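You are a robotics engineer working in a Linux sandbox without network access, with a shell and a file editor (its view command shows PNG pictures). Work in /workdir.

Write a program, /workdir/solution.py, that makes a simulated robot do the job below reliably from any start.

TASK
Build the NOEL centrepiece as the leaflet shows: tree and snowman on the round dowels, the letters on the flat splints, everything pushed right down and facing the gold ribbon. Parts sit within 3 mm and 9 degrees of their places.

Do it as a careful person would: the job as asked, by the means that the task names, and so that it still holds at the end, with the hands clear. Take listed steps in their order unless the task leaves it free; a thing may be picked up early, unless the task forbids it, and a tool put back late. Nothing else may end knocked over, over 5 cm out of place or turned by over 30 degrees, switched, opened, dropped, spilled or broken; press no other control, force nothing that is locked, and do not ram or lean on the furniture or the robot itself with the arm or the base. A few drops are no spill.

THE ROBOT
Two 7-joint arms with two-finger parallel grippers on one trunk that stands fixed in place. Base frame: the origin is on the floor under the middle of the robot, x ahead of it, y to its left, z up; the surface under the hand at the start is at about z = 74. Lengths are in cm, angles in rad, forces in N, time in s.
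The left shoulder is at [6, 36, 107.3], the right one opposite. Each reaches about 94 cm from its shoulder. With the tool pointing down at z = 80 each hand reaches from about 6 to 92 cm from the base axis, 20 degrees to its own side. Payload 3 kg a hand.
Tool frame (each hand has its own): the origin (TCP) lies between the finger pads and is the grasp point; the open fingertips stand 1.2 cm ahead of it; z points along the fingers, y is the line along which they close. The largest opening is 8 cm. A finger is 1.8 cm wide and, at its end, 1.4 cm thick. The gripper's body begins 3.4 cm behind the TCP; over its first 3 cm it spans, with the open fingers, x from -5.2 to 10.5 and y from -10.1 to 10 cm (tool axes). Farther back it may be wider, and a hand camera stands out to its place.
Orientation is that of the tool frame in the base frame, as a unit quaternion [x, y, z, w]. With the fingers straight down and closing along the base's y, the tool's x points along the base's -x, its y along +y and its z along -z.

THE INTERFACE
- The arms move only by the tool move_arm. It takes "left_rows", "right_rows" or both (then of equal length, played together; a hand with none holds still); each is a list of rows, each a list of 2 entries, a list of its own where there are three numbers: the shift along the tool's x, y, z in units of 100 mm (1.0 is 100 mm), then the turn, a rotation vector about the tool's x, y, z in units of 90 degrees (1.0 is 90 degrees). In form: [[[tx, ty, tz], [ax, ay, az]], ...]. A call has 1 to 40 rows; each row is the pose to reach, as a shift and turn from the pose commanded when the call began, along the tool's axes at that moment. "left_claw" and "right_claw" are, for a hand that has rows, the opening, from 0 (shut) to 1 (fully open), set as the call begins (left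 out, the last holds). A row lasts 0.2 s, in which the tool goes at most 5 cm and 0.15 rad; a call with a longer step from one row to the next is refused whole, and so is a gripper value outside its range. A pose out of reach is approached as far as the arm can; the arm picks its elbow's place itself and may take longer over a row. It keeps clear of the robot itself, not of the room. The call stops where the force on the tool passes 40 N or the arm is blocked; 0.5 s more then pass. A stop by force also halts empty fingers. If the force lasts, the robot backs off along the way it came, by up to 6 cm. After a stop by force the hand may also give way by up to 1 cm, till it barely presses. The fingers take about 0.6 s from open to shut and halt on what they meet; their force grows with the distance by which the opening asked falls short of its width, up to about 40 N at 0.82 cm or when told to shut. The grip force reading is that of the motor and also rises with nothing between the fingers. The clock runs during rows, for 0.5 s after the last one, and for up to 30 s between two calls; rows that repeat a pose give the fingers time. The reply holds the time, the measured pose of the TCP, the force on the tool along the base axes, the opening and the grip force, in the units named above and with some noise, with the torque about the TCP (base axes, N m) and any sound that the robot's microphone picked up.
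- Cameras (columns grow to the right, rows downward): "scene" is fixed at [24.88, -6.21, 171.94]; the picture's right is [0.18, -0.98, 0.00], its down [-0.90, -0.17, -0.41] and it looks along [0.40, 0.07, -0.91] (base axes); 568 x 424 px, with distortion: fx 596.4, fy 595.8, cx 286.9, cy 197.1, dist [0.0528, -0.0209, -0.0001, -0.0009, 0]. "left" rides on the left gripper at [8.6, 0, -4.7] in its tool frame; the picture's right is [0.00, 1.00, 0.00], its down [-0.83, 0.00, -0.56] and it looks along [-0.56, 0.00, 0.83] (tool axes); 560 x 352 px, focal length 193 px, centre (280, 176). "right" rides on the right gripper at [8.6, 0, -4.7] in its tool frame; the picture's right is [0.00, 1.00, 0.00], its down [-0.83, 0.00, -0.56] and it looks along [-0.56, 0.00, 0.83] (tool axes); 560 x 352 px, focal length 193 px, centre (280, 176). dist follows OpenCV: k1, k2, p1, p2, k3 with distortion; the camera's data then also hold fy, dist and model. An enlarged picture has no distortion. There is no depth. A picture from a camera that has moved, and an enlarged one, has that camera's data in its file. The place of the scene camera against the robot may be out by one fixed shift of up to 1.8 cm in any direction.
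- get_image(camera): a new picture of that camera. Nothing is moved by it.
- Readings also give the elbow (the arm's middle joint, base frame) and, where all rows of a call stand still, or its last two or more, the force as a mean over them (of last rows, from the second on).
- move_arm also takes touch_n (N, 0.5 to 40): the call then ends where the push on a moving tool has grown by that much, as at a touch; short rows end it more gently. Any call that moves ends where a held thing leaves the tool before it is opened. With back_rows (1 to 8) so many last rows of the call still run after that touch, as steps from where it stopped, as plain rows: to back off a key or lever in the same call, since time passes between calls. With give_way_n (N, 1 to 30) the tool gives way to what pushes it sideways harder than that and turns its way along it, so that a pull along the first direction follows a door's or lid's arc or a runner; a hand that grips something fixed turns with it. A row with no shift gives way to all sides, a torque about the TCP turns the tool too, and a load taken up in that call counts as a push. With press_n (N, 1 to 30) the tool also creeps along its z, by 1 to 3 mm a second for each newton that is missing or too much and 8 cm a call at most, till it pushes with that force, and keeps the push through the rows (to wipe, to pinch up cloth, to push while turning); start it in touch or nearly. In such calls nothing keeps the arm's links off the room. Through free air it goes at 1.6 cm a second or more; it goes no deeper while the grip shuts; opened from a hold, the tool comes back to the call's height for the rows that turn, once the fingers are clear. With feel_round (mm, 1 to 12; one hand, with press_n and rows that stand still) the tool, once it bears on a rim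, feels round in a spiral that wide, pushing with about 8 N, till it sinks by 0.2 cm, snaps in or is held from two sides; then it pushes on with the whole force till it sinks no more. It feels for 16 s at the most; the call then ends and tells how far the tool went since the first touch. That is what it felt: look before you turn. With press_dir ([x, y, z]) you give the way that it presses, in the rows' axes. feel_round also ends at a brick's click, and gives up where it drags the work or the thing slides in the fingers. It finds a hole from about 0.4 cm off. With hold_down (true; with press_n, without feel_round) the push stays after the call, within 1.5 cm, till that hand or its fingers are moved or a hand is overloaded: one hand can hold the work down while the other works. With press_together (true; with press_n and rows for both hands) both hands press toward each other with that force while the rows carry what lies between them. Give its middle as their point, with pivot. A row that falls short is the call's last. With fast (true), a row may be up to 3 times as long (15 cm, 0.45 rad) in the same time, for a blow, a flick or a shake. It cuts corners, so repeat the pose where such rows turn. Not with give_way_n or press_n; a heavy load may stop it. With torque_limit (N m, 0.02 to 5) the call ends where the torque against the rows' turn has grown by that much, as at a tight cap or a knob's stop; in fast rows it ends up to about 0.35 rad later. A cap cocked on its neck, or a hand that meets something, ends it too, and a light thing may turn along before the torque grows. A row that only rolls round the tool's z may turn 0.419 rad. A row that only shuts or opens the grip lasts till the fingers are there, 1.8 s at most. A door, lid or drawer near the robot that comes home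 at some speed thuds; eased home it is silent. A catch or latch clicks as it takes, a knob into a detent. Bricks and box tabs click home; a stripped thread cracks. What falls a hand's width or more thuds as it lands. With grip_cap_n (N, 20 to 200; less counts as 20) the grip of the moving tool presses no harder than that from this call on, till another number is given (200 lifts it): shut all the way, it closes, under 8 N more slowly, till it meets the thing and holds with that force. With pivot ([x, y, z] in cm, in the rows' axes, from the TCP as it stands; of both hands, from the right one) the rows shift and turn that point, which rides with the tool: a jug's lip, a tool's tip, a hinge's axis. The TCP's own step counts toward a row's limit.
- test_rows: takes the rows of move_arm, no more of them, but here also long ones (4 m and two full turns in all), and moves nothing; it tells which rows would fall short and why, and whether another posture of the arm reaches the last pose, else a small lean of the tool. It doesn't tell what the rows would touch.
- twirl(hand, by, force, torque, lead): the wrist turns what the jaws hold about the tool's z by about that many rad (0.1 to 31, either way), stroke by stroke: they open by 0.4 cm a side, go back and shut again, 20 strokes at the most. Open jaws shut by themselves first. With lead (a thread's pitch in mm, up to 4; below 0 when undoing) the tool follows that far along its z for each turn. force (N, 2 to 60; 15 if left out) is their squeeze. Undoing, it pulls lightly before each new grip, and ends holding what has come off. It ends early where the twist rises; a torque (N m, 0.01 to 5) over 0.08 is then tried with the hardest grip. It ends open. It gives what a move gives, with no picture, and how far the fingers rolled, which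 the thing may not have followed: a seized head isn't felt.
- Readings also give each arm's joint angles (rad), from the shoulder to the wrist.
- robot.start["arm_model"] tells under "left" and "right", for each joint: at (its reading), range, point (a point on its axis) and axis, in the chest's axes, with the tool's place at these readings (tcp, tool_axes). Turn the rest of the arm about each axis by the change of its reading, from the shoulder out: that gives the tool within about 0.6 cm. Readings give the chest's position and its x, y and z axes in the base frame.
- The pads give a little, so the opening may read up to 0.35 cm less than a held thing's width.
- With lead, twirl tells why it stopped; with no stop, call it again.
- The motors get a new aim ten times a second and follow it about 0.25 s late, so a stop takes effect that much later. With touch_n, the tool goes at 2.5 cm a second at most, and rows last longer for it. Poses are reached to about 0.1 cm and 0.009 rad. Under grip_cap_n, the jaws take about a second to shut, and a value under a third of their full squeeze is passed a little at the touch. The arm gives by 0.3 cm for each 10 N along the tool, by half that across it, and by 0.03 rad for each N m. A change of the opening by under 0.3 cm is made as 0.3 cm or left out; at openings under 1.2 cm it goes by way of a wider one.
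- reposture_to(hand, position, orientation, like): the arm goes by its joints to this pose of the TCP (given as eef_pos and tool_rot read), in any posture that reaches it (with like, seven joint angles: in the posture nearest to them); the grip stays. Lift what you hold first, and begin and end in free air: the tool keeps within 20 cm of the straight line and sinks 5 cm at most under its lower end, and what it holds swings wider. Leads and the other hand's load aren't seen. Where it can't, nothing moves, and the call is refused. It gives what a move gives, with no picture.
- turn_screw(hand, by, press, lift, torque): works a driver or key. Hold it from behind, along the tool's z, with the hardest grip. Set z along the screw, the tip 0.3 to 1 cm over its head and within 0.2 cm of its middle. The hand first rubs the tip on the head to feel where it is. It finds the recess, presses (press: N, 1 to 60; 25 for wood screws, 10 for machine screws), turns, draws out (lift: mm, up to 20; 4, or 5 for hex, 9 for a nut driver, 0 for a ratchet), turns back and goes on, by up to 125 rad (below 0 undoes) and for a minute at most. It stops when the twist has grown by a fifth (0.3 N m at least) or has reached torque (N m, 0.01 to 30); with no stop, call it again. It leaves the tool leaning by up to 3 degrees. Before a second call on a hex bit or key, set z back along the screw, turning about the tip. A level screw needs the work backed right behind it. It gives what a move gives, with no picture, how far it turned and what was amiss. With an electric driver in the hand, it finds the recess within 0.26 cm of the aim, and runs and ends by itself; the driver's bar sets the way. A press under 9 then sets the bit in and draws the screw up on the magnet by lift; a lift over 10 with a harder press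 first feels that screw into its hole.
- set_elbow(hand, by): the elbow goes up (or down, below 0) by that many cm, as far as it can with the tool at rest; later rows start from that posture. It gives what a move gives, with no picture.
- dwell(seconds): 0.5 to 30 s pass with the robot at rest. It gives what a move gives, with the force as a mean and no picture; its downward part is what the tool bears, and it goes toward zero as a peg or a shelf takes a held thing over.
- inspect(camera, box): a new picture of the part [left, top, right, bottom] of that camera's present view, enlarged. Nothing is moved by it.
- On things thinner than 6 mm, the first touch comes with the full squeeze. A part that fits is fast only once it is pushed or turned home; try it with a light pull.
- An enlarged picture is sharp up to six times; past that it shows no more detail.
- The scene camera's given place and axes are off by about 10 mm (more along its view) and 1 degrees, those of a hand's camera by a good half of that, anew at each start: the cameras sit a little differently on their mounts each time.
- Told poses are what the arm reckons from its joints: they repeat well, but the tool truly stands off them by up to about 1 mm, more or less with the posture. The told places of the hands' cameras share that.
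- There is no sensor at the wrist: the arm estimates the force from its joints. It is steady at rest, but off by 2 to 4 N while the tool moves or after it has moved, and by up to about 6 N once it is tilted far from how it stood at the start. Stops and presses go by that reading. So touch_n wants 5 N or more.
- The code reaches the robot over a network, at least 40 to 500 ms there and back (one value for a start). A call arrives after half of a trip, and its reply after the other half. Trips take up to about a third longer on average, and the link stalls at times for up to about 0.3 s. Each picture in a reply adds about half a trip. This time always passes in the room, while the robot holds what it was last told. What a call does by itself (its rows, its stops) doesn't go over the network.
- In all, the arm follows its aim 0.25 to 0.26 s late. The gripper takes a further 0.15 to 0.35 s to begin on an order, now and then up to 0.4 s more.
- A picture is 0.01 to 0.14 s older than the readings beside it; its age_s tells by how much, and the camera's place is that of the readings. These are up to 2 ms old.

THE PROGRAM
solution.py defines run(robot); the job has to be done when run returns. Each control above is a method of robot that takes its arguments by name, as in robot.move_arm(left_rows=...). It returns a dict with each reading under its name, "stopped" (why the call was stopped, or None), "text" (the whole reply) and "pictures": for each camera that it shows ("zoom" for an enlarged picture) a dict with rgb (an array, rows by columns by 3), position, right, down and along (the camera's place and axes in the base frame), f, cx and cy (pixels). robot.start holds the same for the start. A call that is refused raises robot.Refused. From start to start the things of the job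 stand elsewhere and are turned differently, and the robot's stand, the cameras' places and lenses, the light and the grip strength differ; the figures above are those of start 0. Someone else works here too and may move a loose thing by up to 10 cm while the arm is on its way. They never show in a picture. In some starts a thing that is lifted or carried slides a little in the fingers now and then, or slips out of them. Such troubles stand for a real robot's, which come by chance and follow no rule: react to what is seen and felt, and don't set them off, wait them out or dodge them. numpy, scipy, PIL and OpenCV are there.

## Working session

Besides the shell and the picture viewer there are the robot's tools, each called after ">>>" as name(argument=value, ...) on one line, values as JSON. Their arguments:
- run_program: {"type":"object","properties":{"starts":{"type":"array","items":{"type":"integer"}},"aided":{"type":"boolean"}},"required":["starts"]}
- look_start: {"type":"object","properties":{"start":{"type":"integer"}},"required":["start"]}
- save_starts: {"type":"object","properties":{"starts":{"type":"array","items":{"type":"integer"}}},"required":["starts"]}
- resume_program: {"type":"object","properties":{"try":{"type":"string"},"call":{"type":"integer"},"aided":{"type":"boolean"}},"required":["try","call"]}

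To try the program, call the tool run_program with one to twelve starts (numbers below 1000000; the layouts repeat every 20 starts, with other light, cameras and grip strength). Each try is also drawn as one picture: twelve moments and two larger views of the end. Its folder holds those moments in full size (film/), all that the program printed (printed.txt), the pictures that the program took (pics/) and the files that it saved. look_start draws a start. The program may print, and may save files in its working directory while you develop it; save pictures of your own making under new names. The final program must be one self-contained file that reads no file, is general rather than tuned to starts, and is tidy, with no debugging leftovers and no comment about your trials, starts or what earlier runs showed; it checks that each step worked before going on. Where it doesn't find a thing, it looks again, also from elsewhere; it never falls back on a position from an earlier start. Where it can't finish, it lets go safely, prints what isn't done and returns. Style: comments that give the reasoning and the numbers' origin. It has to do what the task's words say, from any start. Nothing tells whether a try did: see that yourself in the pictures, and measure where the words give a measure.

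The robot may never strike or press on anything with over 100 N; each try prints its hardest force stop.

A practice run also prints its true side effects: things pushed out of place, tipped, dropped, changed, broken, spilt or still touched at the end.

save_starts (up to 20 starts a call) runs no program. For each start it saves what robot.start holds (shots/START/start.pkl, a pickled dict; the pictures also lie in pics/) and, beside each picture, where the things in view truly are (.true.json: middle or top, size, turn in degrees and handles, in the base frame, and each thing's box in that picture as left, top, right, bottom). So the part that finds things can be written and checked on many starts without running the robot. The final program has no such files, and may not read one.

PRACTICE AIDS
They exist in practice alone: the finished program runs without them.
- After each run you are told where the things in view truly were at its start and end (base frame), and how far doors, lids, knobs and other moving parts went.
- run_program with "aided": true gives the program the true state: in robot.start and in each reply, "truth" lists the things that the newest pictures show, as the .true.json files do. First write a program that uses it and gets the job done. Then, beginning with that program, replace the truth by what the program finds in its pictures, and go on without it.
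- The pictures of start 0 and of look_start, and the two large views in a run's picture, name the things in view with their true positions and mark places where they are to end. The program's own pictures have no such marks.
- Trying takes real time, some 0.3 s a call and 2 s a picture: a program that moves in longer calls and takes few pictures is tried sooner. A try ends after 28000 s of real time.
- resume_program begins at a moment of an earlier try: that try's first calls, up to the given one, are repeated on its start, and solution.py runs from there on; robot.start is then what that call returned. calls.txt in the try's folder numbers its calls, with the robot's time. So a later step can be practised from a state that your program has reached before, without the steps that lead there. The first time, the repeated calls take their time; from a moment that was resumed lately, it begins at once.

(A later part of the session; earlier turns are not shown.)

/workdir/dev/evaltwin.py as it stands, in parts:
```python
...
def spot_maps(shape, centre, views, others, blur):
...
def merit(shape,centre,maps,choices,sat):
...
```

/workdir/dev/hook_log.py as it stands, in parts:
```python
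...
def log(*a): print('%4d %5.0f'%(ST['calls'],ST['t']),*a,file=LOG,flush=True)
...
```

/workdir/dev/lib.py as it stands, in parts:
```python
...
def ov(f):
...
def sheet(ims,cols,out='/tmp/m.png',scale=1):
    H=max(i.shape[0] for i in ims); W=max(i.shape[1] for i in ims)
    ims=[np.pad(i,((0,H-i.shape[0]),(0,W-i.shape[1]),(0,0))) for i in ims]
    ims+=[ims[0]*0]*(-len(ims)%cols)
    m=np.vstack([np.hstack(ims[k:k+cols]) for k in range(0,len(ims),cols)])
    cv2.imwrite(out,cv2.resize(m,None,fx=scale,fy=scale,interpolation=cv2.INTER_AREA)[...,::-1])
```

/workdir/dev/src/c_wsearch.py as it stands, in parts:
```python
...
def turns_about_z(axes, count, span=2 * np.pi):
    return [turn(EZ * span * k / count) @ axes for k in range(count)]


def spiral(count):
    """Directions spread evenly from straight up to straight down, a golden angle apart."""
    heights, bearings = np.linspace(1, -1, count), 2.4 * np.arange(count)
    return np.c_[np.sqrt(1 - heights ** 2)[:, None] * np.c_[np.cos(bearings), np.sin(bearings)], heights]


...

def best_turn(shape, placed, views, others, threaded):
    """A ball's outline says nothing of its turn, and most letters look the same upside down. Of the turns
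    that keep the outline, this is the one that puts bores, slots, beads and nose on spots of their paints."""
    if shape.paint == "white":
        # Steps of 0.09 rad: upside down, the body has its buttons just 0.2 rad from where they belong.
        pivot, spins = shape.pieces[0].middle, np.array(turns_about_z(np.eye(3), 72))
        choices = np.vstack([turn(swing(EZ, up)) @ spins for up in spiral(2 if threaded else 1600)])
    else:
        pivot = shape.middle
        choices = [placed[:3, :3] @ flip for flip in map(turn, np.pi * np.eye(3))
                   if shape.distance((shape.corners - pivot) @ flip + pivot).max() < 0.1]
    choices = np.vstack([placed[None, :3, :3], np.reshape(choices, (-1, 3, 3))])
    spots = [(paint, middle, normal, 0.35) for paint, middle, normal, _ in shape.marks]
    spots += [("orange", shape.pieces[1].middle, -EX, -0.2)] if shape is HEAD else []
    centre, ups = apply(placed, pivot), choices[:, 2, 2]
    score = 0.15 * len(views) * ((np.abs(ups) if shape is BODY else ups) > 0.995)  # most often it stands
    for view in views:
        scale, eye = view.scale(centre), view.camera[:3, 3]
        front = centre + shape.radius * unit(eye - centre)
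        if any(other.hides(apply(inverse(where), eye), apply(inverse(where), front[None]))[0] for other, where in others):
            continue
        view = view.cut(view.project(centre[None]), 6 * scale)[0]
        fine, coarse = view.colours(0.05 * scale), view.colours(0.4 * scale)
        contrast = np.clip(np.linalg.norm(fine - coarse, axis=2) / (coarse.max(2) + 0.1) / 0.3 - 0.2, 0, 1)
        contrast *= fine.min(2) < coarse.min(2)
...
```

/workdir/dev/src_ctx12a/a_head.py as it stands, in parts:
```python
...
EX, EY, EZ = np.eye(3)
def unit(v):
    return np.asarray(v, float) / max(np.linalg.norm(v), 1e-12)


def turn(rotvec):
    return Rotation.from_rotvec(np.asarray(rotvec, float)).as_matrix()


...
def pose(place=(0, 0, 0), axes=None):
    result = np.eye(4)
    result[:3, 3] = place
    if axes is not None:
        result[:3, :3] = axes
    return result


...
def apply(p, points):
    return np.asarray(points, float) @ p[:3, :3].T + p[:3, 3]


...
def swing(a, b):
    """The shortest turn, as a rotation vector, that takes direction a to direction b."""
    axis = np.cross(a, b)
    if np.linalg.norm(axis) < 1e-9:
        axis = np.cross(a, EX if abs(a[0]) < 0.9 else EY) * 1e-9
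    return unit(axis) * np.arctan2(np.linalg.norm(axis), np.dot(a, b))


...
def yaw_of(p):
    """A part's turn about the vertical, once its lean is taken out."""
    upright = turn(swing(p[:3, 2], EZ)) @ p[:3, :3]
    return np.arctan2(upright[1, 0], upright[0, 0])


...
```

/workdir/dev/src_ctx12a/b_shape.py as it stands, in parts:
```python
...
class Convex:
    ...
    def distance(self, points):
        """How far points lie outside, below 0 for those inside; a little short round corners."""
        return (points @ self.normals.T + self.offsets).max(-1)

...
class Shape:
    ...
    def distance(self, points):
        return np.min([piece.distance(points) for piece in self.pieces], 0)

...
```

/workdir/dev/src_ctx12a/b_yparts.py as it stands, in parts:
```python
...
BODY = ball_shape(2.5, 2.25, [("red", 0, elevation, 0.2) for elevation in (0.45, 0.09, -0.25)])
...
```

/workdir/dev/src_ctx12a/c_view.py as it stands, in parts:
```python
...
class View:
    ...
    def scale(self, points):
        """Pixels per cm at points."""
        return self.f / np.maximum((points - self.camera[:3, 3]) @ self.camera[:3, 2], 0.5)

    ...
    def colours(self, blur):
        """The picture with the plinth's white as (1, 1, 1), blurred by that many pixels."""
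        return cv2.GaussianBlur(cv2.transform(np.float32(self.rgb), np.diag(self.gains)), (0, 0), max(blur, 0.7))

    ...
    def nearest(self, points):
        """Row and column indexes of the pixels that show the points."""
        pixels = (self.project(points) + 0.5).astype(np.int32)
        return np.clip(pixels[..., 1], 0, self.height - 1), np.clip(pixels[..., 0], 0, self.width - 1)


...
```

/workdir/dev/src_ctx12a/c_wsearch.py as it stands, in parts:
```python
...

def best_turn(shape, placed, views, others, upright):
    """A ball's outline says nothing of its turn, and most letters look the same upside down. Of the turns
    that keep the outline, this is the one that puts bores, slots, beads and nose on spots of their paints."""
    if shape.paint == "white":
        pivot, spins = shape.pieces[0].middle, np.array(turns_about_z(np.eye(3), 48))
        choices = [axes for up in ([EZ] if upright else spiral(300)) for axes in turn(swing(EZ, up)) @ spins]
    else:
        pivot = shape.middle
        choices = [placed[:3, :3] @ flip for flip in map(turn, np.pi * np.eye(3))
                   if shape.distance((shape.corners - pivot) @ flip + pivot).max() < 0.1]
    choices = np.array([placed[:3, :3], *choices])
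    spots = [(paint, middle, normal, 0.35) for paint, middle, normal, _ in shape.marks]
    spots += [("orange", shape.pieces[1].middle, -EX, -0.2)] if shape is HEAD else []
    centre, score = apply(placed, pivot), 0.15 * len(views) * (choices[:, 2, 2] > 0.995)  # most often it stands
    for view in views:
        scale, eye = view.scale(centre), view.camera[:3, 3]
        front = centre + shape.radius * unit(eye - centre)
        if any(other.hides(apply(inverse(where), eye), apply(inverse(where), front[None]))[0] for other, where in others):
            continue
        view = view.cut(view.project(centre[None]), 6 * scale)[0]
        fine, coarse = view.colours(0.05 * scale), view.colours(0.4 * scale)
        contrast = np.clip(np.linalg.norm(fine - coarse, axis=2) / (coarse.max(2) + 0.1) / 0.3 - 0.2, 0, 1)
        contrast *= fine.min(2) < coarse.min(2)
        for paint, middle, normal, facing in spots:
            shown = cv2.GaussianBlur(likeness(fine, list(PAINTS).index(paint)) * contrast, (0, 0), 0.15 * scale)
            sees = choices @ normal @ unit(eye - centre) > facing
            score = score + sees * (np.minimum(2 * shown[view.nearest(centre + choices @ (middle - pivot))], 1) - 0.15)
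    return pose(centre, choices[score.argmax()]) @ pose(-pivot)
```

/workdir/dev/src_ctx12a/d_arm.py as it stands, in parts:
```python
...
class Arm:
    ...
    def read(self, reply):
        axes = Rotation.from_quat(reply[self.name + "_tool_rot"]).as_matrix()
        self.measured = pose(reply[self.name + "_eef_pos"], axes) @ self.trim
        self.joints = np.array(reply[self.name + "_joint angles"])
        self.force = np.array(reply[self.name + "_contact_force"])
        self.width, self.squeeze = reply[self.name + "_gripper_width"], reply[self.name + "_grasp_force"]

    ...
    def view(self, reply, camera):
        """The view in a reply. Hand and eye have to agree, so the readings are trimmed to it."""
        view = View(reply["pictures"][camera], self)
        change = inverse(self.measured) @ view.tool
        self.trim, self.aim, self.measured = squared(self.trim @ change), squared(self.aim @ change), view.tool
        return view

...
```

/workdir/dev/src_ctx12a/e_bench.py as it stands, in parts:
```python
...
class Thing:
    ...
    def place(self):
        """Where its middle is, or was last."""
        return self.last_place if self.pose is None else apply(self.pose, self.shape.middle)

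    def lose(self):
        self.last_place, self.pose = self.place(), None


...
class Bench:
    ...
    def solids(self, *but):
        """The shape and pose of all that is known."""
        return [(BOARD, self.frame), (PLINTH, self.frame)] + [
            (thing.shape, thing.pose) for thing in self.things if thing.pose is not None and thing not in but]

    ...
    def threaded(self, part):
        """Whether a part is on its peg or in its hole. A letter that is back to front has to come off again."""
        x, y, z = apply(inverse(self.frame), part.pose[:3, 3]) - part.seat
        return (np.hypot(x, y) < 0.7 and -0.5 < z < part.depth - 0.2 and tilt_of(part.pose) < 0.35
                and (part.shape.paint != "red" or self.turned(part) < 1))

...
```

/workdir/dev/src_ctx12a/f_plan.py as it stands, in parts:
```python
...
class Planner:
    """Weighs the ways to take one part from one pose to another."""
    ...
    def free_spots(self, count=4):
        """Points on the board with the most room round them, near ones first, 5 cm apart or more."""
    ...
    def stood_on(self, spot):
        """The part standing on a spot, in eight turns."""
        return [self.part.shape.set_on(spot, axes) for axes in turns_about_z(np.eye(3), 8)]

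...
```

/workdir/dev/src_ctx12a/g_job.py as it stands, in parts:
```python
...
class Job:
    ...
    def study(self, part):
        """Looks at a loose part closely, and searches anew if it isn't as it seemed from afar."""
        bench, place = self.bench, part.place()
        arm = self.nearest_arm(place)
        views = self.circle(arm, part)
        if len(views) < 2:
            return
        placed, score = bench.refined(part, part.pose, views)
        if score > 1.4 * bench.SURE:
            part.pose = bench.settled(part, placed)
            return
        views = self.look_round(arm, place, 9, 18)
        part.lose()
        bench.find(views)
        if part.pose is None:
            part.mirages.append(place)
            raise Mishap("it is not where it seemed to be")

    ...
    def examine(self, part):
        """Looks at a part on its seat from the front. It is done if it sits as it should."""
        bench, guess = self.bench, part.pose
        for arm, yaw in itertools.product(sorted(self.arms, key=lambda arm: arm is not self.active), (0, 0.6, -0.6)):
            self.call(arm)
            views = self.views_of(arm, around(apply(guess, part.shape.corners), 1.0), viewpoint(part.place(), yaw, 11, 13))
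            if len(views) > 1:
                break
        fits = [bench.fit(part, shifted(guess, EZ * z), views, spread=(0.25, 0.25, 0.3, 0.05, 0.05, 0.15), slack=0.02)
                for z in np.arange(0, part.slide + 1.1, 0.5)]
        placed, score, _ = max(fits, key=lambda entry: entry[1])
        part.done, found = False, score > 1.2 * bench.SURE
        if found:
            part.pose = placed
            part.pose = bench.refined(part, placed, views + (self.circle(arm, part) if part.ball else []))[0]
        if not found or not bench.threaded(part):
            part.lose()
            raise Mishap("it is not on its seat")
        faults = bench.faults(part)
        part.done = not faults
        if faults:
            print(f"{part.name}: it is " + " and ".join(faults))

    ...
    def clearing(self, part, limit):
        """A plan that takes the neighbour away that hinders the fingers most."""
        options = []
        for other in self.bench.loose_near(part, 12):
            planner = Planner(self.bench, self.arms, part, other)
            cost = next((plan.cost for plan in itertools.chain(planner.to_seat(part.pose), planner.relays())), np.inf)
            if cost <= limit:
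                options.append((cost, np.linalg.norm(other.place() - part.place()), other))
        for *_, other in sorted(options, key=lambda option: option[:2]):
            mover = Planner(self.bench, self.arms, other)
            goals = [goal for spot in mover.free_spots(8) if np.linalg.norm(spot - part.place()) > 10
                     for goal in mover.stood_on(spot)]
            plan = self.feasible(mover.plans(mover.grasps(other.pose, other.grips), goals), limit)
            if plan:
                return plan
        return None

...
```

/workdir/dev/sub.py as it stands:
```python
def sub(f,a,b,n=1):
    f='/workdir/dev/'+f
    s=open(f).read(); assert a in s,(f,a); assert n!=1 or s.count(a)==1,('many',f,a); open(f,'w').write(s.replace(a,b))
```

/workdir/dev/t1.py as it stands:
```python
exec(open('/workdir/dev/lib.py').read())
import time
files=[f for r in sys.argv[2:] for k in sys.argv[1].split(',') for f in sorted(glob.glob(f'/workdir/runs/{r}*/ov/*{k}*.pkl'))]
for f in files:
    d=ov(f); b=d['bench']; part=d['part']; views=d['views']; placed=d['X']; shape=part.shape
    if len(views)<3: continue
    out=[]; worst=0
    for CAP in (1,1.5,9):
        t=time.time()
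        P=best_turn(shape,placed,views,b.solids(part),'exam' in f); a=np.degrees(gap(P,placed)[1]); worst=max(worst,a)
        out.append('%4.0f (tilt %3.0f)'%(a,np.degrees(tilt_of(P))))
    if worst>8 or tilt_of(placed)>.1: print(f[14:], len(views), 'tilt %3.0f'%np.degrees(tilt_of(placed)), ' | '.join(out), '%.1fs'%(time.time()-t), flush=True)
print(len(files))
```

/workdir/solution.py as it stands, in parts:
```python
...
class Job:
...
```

```bash
cd /workdir/dev; cat > t2.py <<'EOF'
exec(open('/workdir/dev/lib.py').read())
files=[f for r in ('050','049','048') for f in sorted(glob.glob(f'/workdir/runs/{r}*/ov/*exam_body.pkl'))]
rows=[]; ims=[]
for f in files:
    d=ov(f); b=d['bench']; part=d['part']; views=d['views']; X=d['X']
    if len(views)<7 or d['T']['the head'].pose is not None and d['T']['the head'].pose[2,3]>80: continue
    c=apply(X,EZ*2.25); yaw=yaw_of(X); out=[]
    v=views[0]; 
    rays=[]
    for v in views:
        col=v.colours(1); m=np.uint8((col[...,0]>1.6*col[...,1])&(col[...,0]>0.08))
        n,lab,st,cen=cv2.connectedComponentsWithStats(m)
        for k in range(1,n):
            sc=v.scale(c)
            if 0.03<st[k,4]/sc**2<0.5:
                r=unit(v.camera[:3,:3]@np.r_[(cen[k]-v.middle)/v.f,1]); o=v.camera[:3,3]-c
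                bq=o@r; disc=bq**2-(o@o-2.58**2)
                if disc>0.5:
                    p=o+r*(-bq-np.sqrt(disc)); q=turn(-EZ*yaw)@p
                    if q[0]<-1.5 and abs(q[1])<.5: out.append(round(float(np.arcsin(p[2]/2.58)),2))
    print(f[14:],'z %.2f'%(c[2]-b.frame[2,3]),sorted(out))
    if len(ims)<4 or 'start71' in f: ims.append(views[0].rgb); ims.append(views[5].rgb)
sheet(ims,4,scale=.7)
EOF
python3 t2.py
```

```text
050_start66/ov/074_exam_body.pkl z 2.29 [-0.23, -0.23, 0.1, 0.1, 0.11, 0.14, 0.47, 0.47, 0.48, 0.49, 0.5]
050_start67/ov/080_exam_body.pkl z 2.30 [-0.21, -0.18, 0.09, 0.11, 0.13, 0.44, 0.46, 0.48, 0.49, 0.5, 0.54]
050_start68/ov/088_exam_body.pkl z 2.25 [-0.25, -0.23, 0.09, 0.1, 0.1, 0.17, 0.47, 0.47, 0.47, 0.5, 0.51]
050_start71/ov/125_exam_body.pkl z 2.30 [-0.02, -0.02, -0.02, 0.34, 0.34, 0.34, 0.39, 0.39]
050_start72/ov/086_exam_body.pkl z 2.31 [-0.23, -0.22, 0.09, 0.09, 0.11, 0.11, 0.46, 0.47, 0.48, 0.49, 0.51]
049_start57/ov/074_exam_body.pkl z 2.36 [-0.27, -0.24, 0.08, 0.1, 0.1, 0.46, 0.47, 0.47, 0.48, 0.48]
049_start57/ov/076_exam_body.pkl z 2.36 [-0.27, 0.08, 0.08, 0.1, 0.46, 0.46, 0.47, 0.48, 0.49]
049_start57/ov/078_exam_body.pkl z 2.35 [-0.27, -0.24, -0.23, 0.08, 0.1, 0.1, 0.46, 0.47, 0.47, 0.47, 0.5]
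049_start58/ov/074_exam_body.pkl z 2.32 [-0.25, -0.25, 0.1, 0.1, 0.11, 0.14, 0.46, 0.47, 0.47, 0.48, 0.5, 0.53]
049_start58/ov/076_exam_body.pkl z 2.32 [-0.24, -0.24, -0.23, 0.1, 0.1, 0.1, 0.13, 0.47, 0.47, 0.47, 0.49, 0.49, 0.49]
049_start59/ov/099_exam_body.pkl z 2.30 [-0.24, -0.22, 0.1, 0.1, 0.11, 0.16, 0.47, 0.47, 0.48, 0.48, 0.51]
049_start60/ov/084_exam_body.pkl z 2.39 [0.09, 0.1, 0.11, 0.46, 0.47, 0.47, 0.47, 0.49]
049_start60/ov/086_exam_body.pkl z 2.37 [-0.23, 0.09, 0.09, 0.11, 0.46, 0.47, 0.48, 0.49, 0.5]
049_start61/ov/080_exam_body.pkl z 2.29 [-0.23, 0.1, 0.1, 0.1, 0.17, 0.47, 0.47, 0.47, 0.5, 0.51]
049_start62/ov/078_exam_body.pkl z 2.33 [-0.24, -0.23, -0.2, 0.1, 0.11, 0.12, 0.12, 0.47, 0.47, 0.49, 0.49, 0.53]
049_start63/ov/074_exam_body.pkl z 2.30 [-0.28, 0.08, 0.09, 0.09, 0.46, 0.46, 0.46, 0.48, 0.51]
049_start64/ov/074_exam_body.pkl z 2.31 [-0.23, 0.1, 0.1, 0.12, 0.46, 0.47, 0.47, 0.48, 0.51]
049_start64/ov/076_exam_body.pkl z 2.31 [0.09, 0.1, 0.1, 0.17, 0.46, 0.47, 0.47, 0.51, 0.52]
048_start49/ov/076_exam_body.pkl z 2.30 [-0.24, -0.23, -0.22, 0.08, 0.1, 0.11, 0.11, 0.47, 0.47, 0.48, 0.48, 0.51]
048_start50/ov/079_exam_body.pkl z 2.32 [-0.27, -0.25, 0.09, 0.1, 0.1, 0.46, 0.47, 0.47, 0.47, 0.48, 0.55]
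048_start50/ov/081_exam_body.pkl z 2.33 [-0.26, -0.24, 0.09, 0.09, 0.1, 0.46, 0.46, 0.47, 0.49, 0.52]
048_start51/ov/074_exam_body.pkl z 2.34 [-0.21, -0.21, 0.09, 0.11, 0.11, 0.14, 0.46, 0.48, 0.48, 0.5, 0.51]
048_start52/ov/078_exam_body.pkl z 2.35 [-0.27, -0.23, 0.09, 0.09, 0.1, 0.11, 0.46, 0.46, 0.47, 0.47, 0.5, 0.51]
048_start53/ov/074_exam_body.pkl z 2.30 [-0.26, -0.24, 0.09, 0.1, 0.1, 0.14, 0.46, 0.47, 0.47, 0.48, 0.5]
048_start53/ov/076_exam_body.pkl z 2.29 [-0.26, -0.25, -0.25, 0.09, 0.09, 0.09, 0.13, 0.46, 0.47, 0.47, 0.5, 0.52]
048_start54/ov/080_exam_body.pkl z 2.28 [-0.26, -0.24, -0.23, 0.09, 0.1, 0.1, 0.13, 0.46, 0.47, 0.47, 0.5, 0.51]
048_start55/ov/080_exam_body.pkl z 2.30 [-0.26, -0.25, -0.24, 0.09, 0.09, 0.1, 0.12, 0.46, 0.46, 0.47, 0.5, 0.5]
```

View /tmp/m.png

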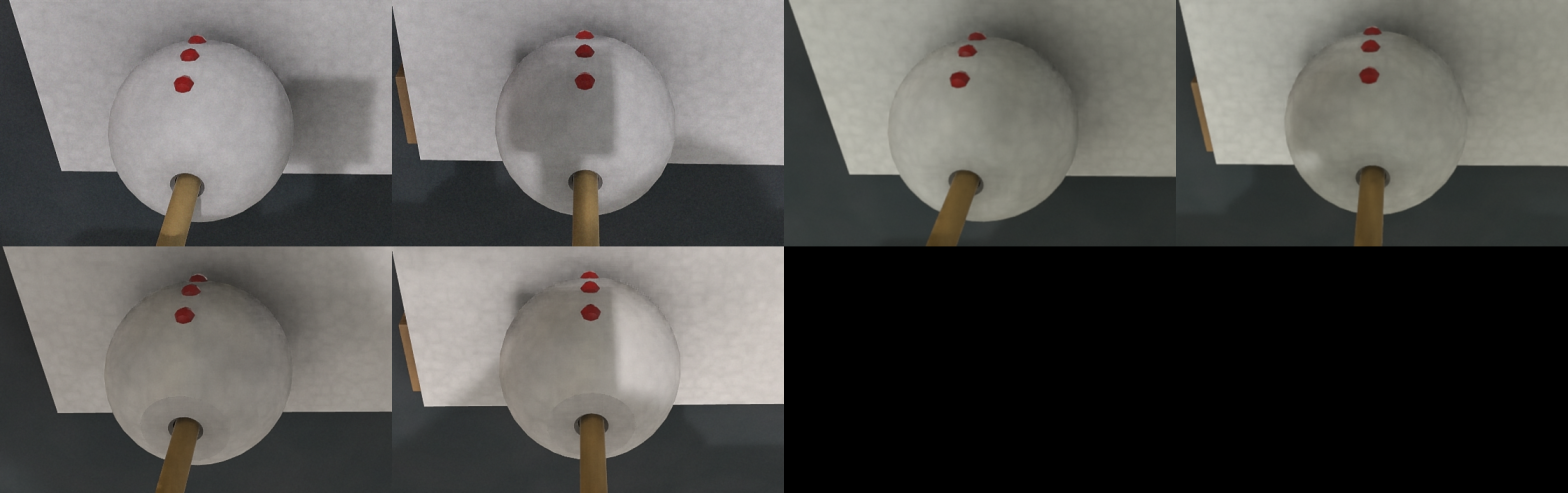

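```bash
cd /workdir/dev; cat > t2.py <<'EOF'
exec(open('/workdir/dev/evaltwin.py').read().split("small=")[0])
flip=turn(EX*np.pi)
small=np.array([turn(np.array(r)) for r in itertools.product((-.04,0,.04),np.arange(-.2,.21,.04),np.arange(-.08,.09,.04))])
files=[f for r in ('050','049') for k in ('exam','study') for f in sorted(glob.glob(f'/workdir/runs/{r}*/ov/*{k}_body.pkl'))]
data=[]
for f in files:
    d=ov(f); b=d['bench']; part=d['part']; views=d['views']; X=d['X']
    if len(views)<3: continue
    c=apply(X,EZ*2.25); data.append((f[14:],X[:3,:3],c,spot_maps(BODY,c,views,b.solids(part),0.15)))
class S: pass
def model(es,r):
    s=S(); s.pieces=BODY.pieces; s.marks=list(BODY.marks[:2])
    for e in es:
        out=np.array((-np.cos(e),0,np.sin(e))); s.marks.append(('red',EZ*2.25+out*r,out,.2))
    return s
for r in (2.45,2.53,2.6):
  for es in ((.45,.09,-.25),(.43,.07,-.29),(.42,.06,-.3),(.40,.04,-.32)):
    s=model(es,r); ex=[];st=[];sp=[];tot=0
    for f,R,c,maps in data:
        if 'exam' in f:
            A=np.array([turn(EZ*(yaw_of(R)+a)) for a in (-.04,0,.04)]); B=A@flip
        else: A,B=R@small,R@flip@small
        a,bb=(np.max(merit(s,c,maps,x,9)) for x in (A,B)); tot+=max(a,bb)
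        (sp if '71/' in f and '089' not in f else ex if 'exam' in f else st).append(a-bb)
    print(r,es,'tot %.0f exam min %.1f med %.1f study min %.1f med %.1f'%(tot,min(ex),np.median(ex),min(st),np.median(st)),np.array(sp).round(1),flush=True)
EOF
python3 t2.py
```

```text
2.45 (0.45, 0.09, -0.25) tot 584 exam min 3.1 med 6.3 study min 0.7 med 2.1 [-2.3 -1.1  1.1 -1.3]
2.45 (0.43, 0.07, -0.29) tot 585 exam min 3.0 med 5.5 study min 0.4 med 1.5 [-2.2 -0.8  1.2 -1.1]
2.45 (0.42, 0.06, -0.3) tot 579 exam min 2.5 med 4.4 study min 0.3 med 1.3 [-2.3 -0.6  0.8 -0.9]
2.45 (0.4, 0.04, -0.32) tot 564 exam min 2.0 med 3.4 study min 0.2 med 0.8 [-2.  -0.3  0.5 -0.6]
2.53 (0.45, 0.09, -0.25) tot 613 exam min 4.2 med 7.3 study min 1.1 med 2.6 [-1.2 -1.8  0.9 -0.7]
2.53 (0.43, 0.07, -0.29) tot 599 exam min 4.0 med 6.6 study min 0.9 med 2.0 [-1.2 -1.4  0.8 -0.5]
2.53 (0.42, 0.06, -0.3) tot 585 exam min 3.6 med 5.3 study min 0.7 med 1.7 [-1.4 -1.2  0.7 -0.3]
2.53 (0.4, 0.04, -0.32) tot 554 exam min 2.5 med 3.8 study min 0.6 med 1.0 [-1.1 -0.7  0.3 -0.4]
2.6 (0.45, 0.09, -0.25) tot 602 exam min 4.1 med 6.6 study min 1.3 med 2.5 [ 0.6 -2.2  0.4 -0.3]
2.6 (0.43, 0.07, -0.29) tot 573 exam min 3.5 med 5.9 study min 1.2 med 2.3 [ 0.4 -2.   0.4 -0.4]
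2.6 (0.42, 0.06, -0.3) tot 554 exam min 3.1 med 4.8 study min 1.0 med 2.0 [-0.  -1.5  0.2 -0.2]
2.6 (0.4, 0.04, -0.32) tot 518 exam min 2.2 med 3.1 study min 0.8 med 1.3 [-0.  -1.4  0.2 -0.4]
```

```bash
cd /workdir/dev; cp src_ctx12a/c_wsearch.py src/; cat > e.py <<'EOF'
from sub import sub
sub('src/c_wsearch.py','def best_turn(shape, placed, views, others, upright):','def best_turn(shape, placed, views, others, threaded):')
sub('src/c_wsearch.py','''        pivot, spins = shape.pieces[0].middle, np.array(turns_about_z(np.eye(3), 48))
        choices = [axes for up in ([EZ] if upright else spiral(300)) for axes in turn(swing(EZ, up)) @ spins]
''','''        # Steps of 0.09 rad: upside down, the body has its buttons less than 0.2 rad from where they belong.
        pivot, spins = shape.pieces[0].middle, np.array(turns_about_z(turn(EZ * yaw_of(placed)), 72))
        choices = np.vstack([turn(swing(EZ, up)) @ spins for up in spiral(2 if threaded else 1600)])
''')
sub('src/c_wsearch.py','''        choices = [placed[:3, :3] @ flip for flip in map(turn, np.pi * np.eye(3))
                   if shape.distance((shape.corners - pivot) @ flip + pivot).max() < 0.1]
    choices = np.array([placed[:3, :3], *choices])
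''','''        choices = placed[:3, :3] @ [flip for flip in map(turn, (0 * EX, *np.pi * np.eye(3)))
                                    if shape.distance((shape.corners - pivot) @ flip + pivot).max() < 0.1]
''')
sub('src/c_wsearch.py','''    centre, score = apply(placed, pivot), 0.15 * len(views) * (choices[:, 2, 2] > 0.995)  # most often it stands
''','''    centre, ups = apply(placed, pivot), choices[:, 2, 2]
    score = 0.15 * len(views) * ((np.abs(ups) if shape is BODY else ups) > 0.995)  # most often it stands
''')
sub('src/c_wsearch.py','np.minimum(2 * shown[view.nearest(centre + choices @ (middle - pivot))], 1) - 0.15','2 * shown[view.nearest(centre + choices @ (middle - pivot))] - 0.15')
sub('src/g_job.py','''        if not found or not bench.threaded(part):
            part.lose()
            raise''','''        else:
            part.lose()
        if not found or not bench.threaded(part):
            raise''')
sub('src/g_job.py','''            mover = Planner(self.bench, self.arms, other)
            goals = [goal for spot in mover.free_spots(8) if np.linalg.norm(spot - part.place()) > 10
                     for goal in mover.stood_on(spot)]''','''            mover = Planner(self.bench, self.arms, other)
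            goals = [goal for spot in mover.free_spots(8) if np.linalg.norm(spot - part.place()) > max(distance + 3, 10)
                     for goal in mover.stood_on(spot)]''')
sub('src/g_job.py','for *_, other in sorted(options, key=lambda option: option[:2]):','for _, distance, other in sorted(options, key=lambda option: option[:2]):')
EOF
python3 e.py; sed -i 's/for CAP in (1,1.5,9):/for CAP in (9,):/' t1.py
python3 t1.py study_body,exam_body,exam_N,exam_O 050 049 048 047 046  > /tmp/a.txt 2>&1 &
python3 t1.py study_head,exam_head,exam_E,study_E,study_N,study_O 050 049 048 047 046 > /tmp/b.txt 2>&1; wait; cat /tmp/a.txt /tmp/b.txt | awk '!($4>20 && $5<15)'; grep -h -B6 -A4 "40 N\|passed" ../runs/050_start68/log.txt ../runs/050_start72/log.txt | grep -v "  test" | cut -c1-220
```

```text
050_start71/ov/095_study_body.pkl 4 tilt 136  178 (tilt  41) 1.1s
050_start71/ov/116_study_body.pkl 4 tilt  38  177 (tilt 138) 1.1s
050_start71/ov/125_exam_body.pkl 7 tilt   6  180 (tilt 180) 0.8s
262
050_start71/ov/141_study_head.pkl 4 tilt  98  177 (tilt  84) 1.4s
050_start71/ov/154_study_head.pkl 4 tilt 114  173 (tilt  58) 1.0s
050_start66/ov/145_study_N.pkl 4 tilt   0  180 (tilt 180) 0.2s
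050_start67/ov/148_study_N.pkl 4 tilt  90  180 (tilt  90) 0.2s
049_start64/ov/204_study_head.pkl 4 tilt  78   86 (tilt  51) 1.1s
049_start64/ov/207_study_head.pkl 4 tilt  79   24 (tilt  84) 1.2s
049_start64/ov/210_study_head.pkl 4 tilt  79  179 (tilt 103) 1.1s
049_start64/ov/213_study_head.pkl 4 tilt  80  179 (tilt  99) 1.2s
049_start64/ov/216_study_head.pkl 4 tilt  80  176 (tilt  99) 1.3s
049_start64/ov/222_study_head.pkl 4 tilt  80  179 (tilt 103) 1.1s
049_start64/ov/225_study_head.pkl 4 tilt  79  180 (tilt 103) 1.2s
049_start57/ov/169_study_O.pkl 4 tilt  77  180 (tilt 103) 0.2s
049_start57/ov/177_study_O.pkl 4 tilt  76  180 (tilt 104) 0.2s
049_start57/ov/206_study_O.pkl 4 tilt  90  180 (tilt  90) 0.2s
049_start57/ov/212_study_O.pkl 4 tilt  90  180 (tilt  90) 0.2s
048_start51/ov/128_exam_E_splint.pkl 3 tilt   6    0 (tilt   6) 0.1s
048_start51/ov/129_exam_E_splint.pkl 3 tilt   8    0 (tilt   8) 0.1s
048_start51/ov/130_exam_E_splint.pkl 3 tilt   8    0 (tilt   8) 0.1s
048_start51/ov/131_exam_E_splint.pkl 3 tilt   8    0 (tilt   8) 0.1s
048_start51/ov/132_exam_E_splint.pkl 3 tilt   9    0 (tilt   9) 0.1s
048_start51/ov/133_exam_E_splint.pkl 3 tilt  10    0 (tilt  10) 0.1s
046_start46/ov/204_study_E.pkl 4 tilt  90  180 (tilt  90) 0.2s
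046_start48/ov/185_study_E.pkl 4 tilt  90  180 (tilt  90) 0.2s
046_start44/ov/141_study_N.pkl 4 tilt  90  180 (tilt  90) 0.2s
046_start44/ov/146_study_N.pkl 4 tilt  90  180 (tilt  90) 0.2s
046_start44/ov/148_study_N.pkl 4 tilt  90  180 (tilt  90) 0.2s
046_start44/ov/150_study_N.pkl 4 tilt  90  180 (tilt  90) 0.2s
046_start44/ov/152_study_N.pkl 4 tilt  90  180 (tilt  90) 0.2s
046_start44/ov/156_study_N.pkl 4 tilt  90  180 (tilt  90) 0.2s
046_start44/ov/158_study_N.pkl 4 tilt  90  180 (tilt  90) 0.2s
046_start44/ov/160_study_N.pkl 4 tilt  90  180 (tilt  90) 0.2s
046_start44/ov/164_study_N.pkl 4 tilt  90  180 (tilt  90) 0.2s
286
 909  1283    let go w 1.34 17.8 F [0.7 0.2 1.3] foot [ 0.01 -0.04  0.05]
 916  1297    untwist left [-0.1  -0.64 -0.3   2.27 -0.18  1.49 -0.33]
 928  1317   study the hat (array([ 47. , -30.5,  75.8]), 'up', array([ 0., -0.,  1.]), 'yaw -3') [117] sc 0.91 seen 103 d [-0.19  0.    0.02] r [-0.3  0.1  0. ] n1
 929  1317 PICK the hat right cost 1.00 w 2.2 open 3.6 at [0.  0.  1.4] from [ 47.  -30.5  75.8] yaw 42 to [53.3 -2.1 85.6] yaw 60 lean [10. -6.] rise 0.00 q [ 0.82  0.13 -0.59  2.67  0.2   0.37  1.45]
 933  1324    refit the hat True [118] sc 0.92 seen 25 d [ 0.03  0.01 -0.01] r [ 0.5 -0.3  0.6] n1
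 936  1330    refit the hat True [119] sc 0.93 seen 27 d [0.01 0.05 0.02] r [-0.4  0.2 -0.1] n1
 937  1332    STOP row 2 (right hand): the force on the tool passed its limit at 40 N (the readings are from after the stop) [] [47.02, -30.64, 76.55] [0.0, 0.8, 2.0]
 940  1335    close 0.00 True 1.4 17.5
 941  1335    hand w 1.4 N 17.5 rel [-0.22 -0.    0.23] [-0.1  1.   0.1] [120] sc 0.93 seen 19 n 1 z 76.62 F [-1.   1.1 -0.2]
 944  1339    hand w 1.4 N 17.8 rel [-0.21 -0.01  0.23] [-0.1  0.9  0.2] [121] sc 0.90 seen 19 n 1 z 79.61 F [ 1.7  0.9 -2. ]
 953  1348    sight [ 0.03  0.02 -0.01] [122] sc 0.92 seen 6 d [ 0.01  0.04 -0.02] r [ 0.2 -0.2 -0. ] n1
--
1200  1480 DROPPED at [46.19  7.7  90.07]
1200  1480   MISHAP step test drop
1236  1518 find: missing [] found [("the L's splint", [46.3, 8.3, 77.7], 89)] cpu 3
1250  1544   study the L's splint (array([46.3,  8.3, 77.8]), 'up', array([ 0.29, -0.96,  0.  ]), 'yaw -73') [158] sc 0.89 seen 26 d [-0.02  0.    0.04] r [ 1.6 -2.7  0.1] n1
1250  1544 DRAG the L's splint [46.33  8.32 77.75]
1253  1553    refit the L's splint True [159] sc 0.95 seen 6 d [ 0.01 -0.01  0.01] r [-0.8 -0.1  0.1] n1
1256  1564    STOP row 14 (left hand): the force on the tool passed its limit at 40 N (the readings are from after the stop) [] [43.28, 8.92, 78.69] [-0.1, 0.7, 3.1]
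1257  1567    dragged to [43.28  8.9  81.53] F [ 0.4  0.8 -0.2]
1281  1584 find: missing [] found [("the L's splint", [43.4, 8.4, 75.0], 90)] cpu 3
1295  1610   study the L's splint (array([43.4,  8.4, 75. ]), 'up', array([0.15, 0.99, 0.01]), 'yaw 80') [161] sc 0.92 seen 30 d [-0.01 -0.    0.01] r [-0.1 -4.2 -0. ] n1
1295  1610 DRAG the L's splint [43.43  8.43 74.99]
```

```bash
cd /workdir/dev; cat hook_drop.py; cat build.sh; cat > hook_flip.py <<'EOF'
# ---- dev hook: makes the program believe that a ball is the other way up, twice
FLIP={73:'the body',74:'the head',75:'the body'}.get(int(os.getcwd().split('start')[-1].split('_')[0]))
_study=Job.study; FL=[0]
def study(self,part):
    _study(self,part)
    if part.name==FLIP and FL[0]<2:
        FL[0]+=1; m=part.shape.pieces[0].middle
        part.pose=part.pose@pose(m,turn(EX*np.pi))@pose(-m); log('FLIPPED',part.name,part.pose[:3,2])
Job.study=study
EOF
./build.sh hook_log.py hook_flip.py; python3 -c "import ast;ast.parse(open('/workdir/solution.py').read())"
```

```text
# ---- dev hook: lets go of parts on their way, once each, to practise the recovery
DROPPED=set(); START=int(os.getcwd().split('start')[-1]); RNG=np.random.default_rng(START)
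LINES={int(l.split(':')[0]):l.split(':')[1] for l in open('/workdir/dev/drop.txt') if ':' in l}
DROP=[int(k) for k in LINES[START].split() if k[0]!='+']; ALSO=[int(k) for k in LINES[START].split() if k[0]=='+']
_insert=Job.insert
def insert(self,plan):
    k=self.bench.parts.index(plan.part); arm=plan.arm
    if k in DROP and k not in DROPPED:
        DROPPED.add(k)
        way=self.over(arm,shifted(plan.goal@inverse(arm.load.pose),EZ*(plan.part.depth+4)))
        path=arm.between(arm.aim,way,2.0); n=max(int(len(path)*RNG.uniform(.2,.8)),1)
        arm.move(*path[:n])
        arm.play(path[n:n+3] or path[-1:],**{arm.name+'_claw':1.0}); arm.wait(); arm.wait()
        log('DROPPED at',arm.measured[:3,3])
        raise Mishap('test drop')
    return _insert(self,plan)
Job.insert=insert
def build(self):
    b=self.bench; failed=[]
    for k,part in enumerate(b.parts):
        if k not in DROP+ALSO or part.peg and any(f is part.peg or f.peg is part.peg for f in failed): continue
        t0=ST['t']
        while not part.done:
            part.steps+=1
            try:
                if part.steps>10 or not self.find_missing():
                    failed.append(part); print('GAVE UP',part.name); log('GAVE UP',part.name)
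                    b.things=[t for t in b.things if t.pose is not None]
                    break
                self.step(part)
            except Mishap as e: print(part.name,e); self.recover()
        if k in DROP: print('>>',part.name,part.done,'steps',part.steps,'time %.0f'%(ST['t']-t0))
    return False
Job.build=build
#!/bin/bash
# build.sh [hook.py ...]: concatenates the sources (and dev hooks) into solution.py
cd /workdir/dev
python3 - "$@" <<'PY'
import sys,glob
parts=[open(f).read().strip('\n') for f in sorted(glob.glob('src/*.py'))+sys.argv[1:]]
open('/workdir/solution.py','w').write('\n\n\n'.join(parts)+'\n')
PY
python3 -m py_compile /workdir/solution.py
```

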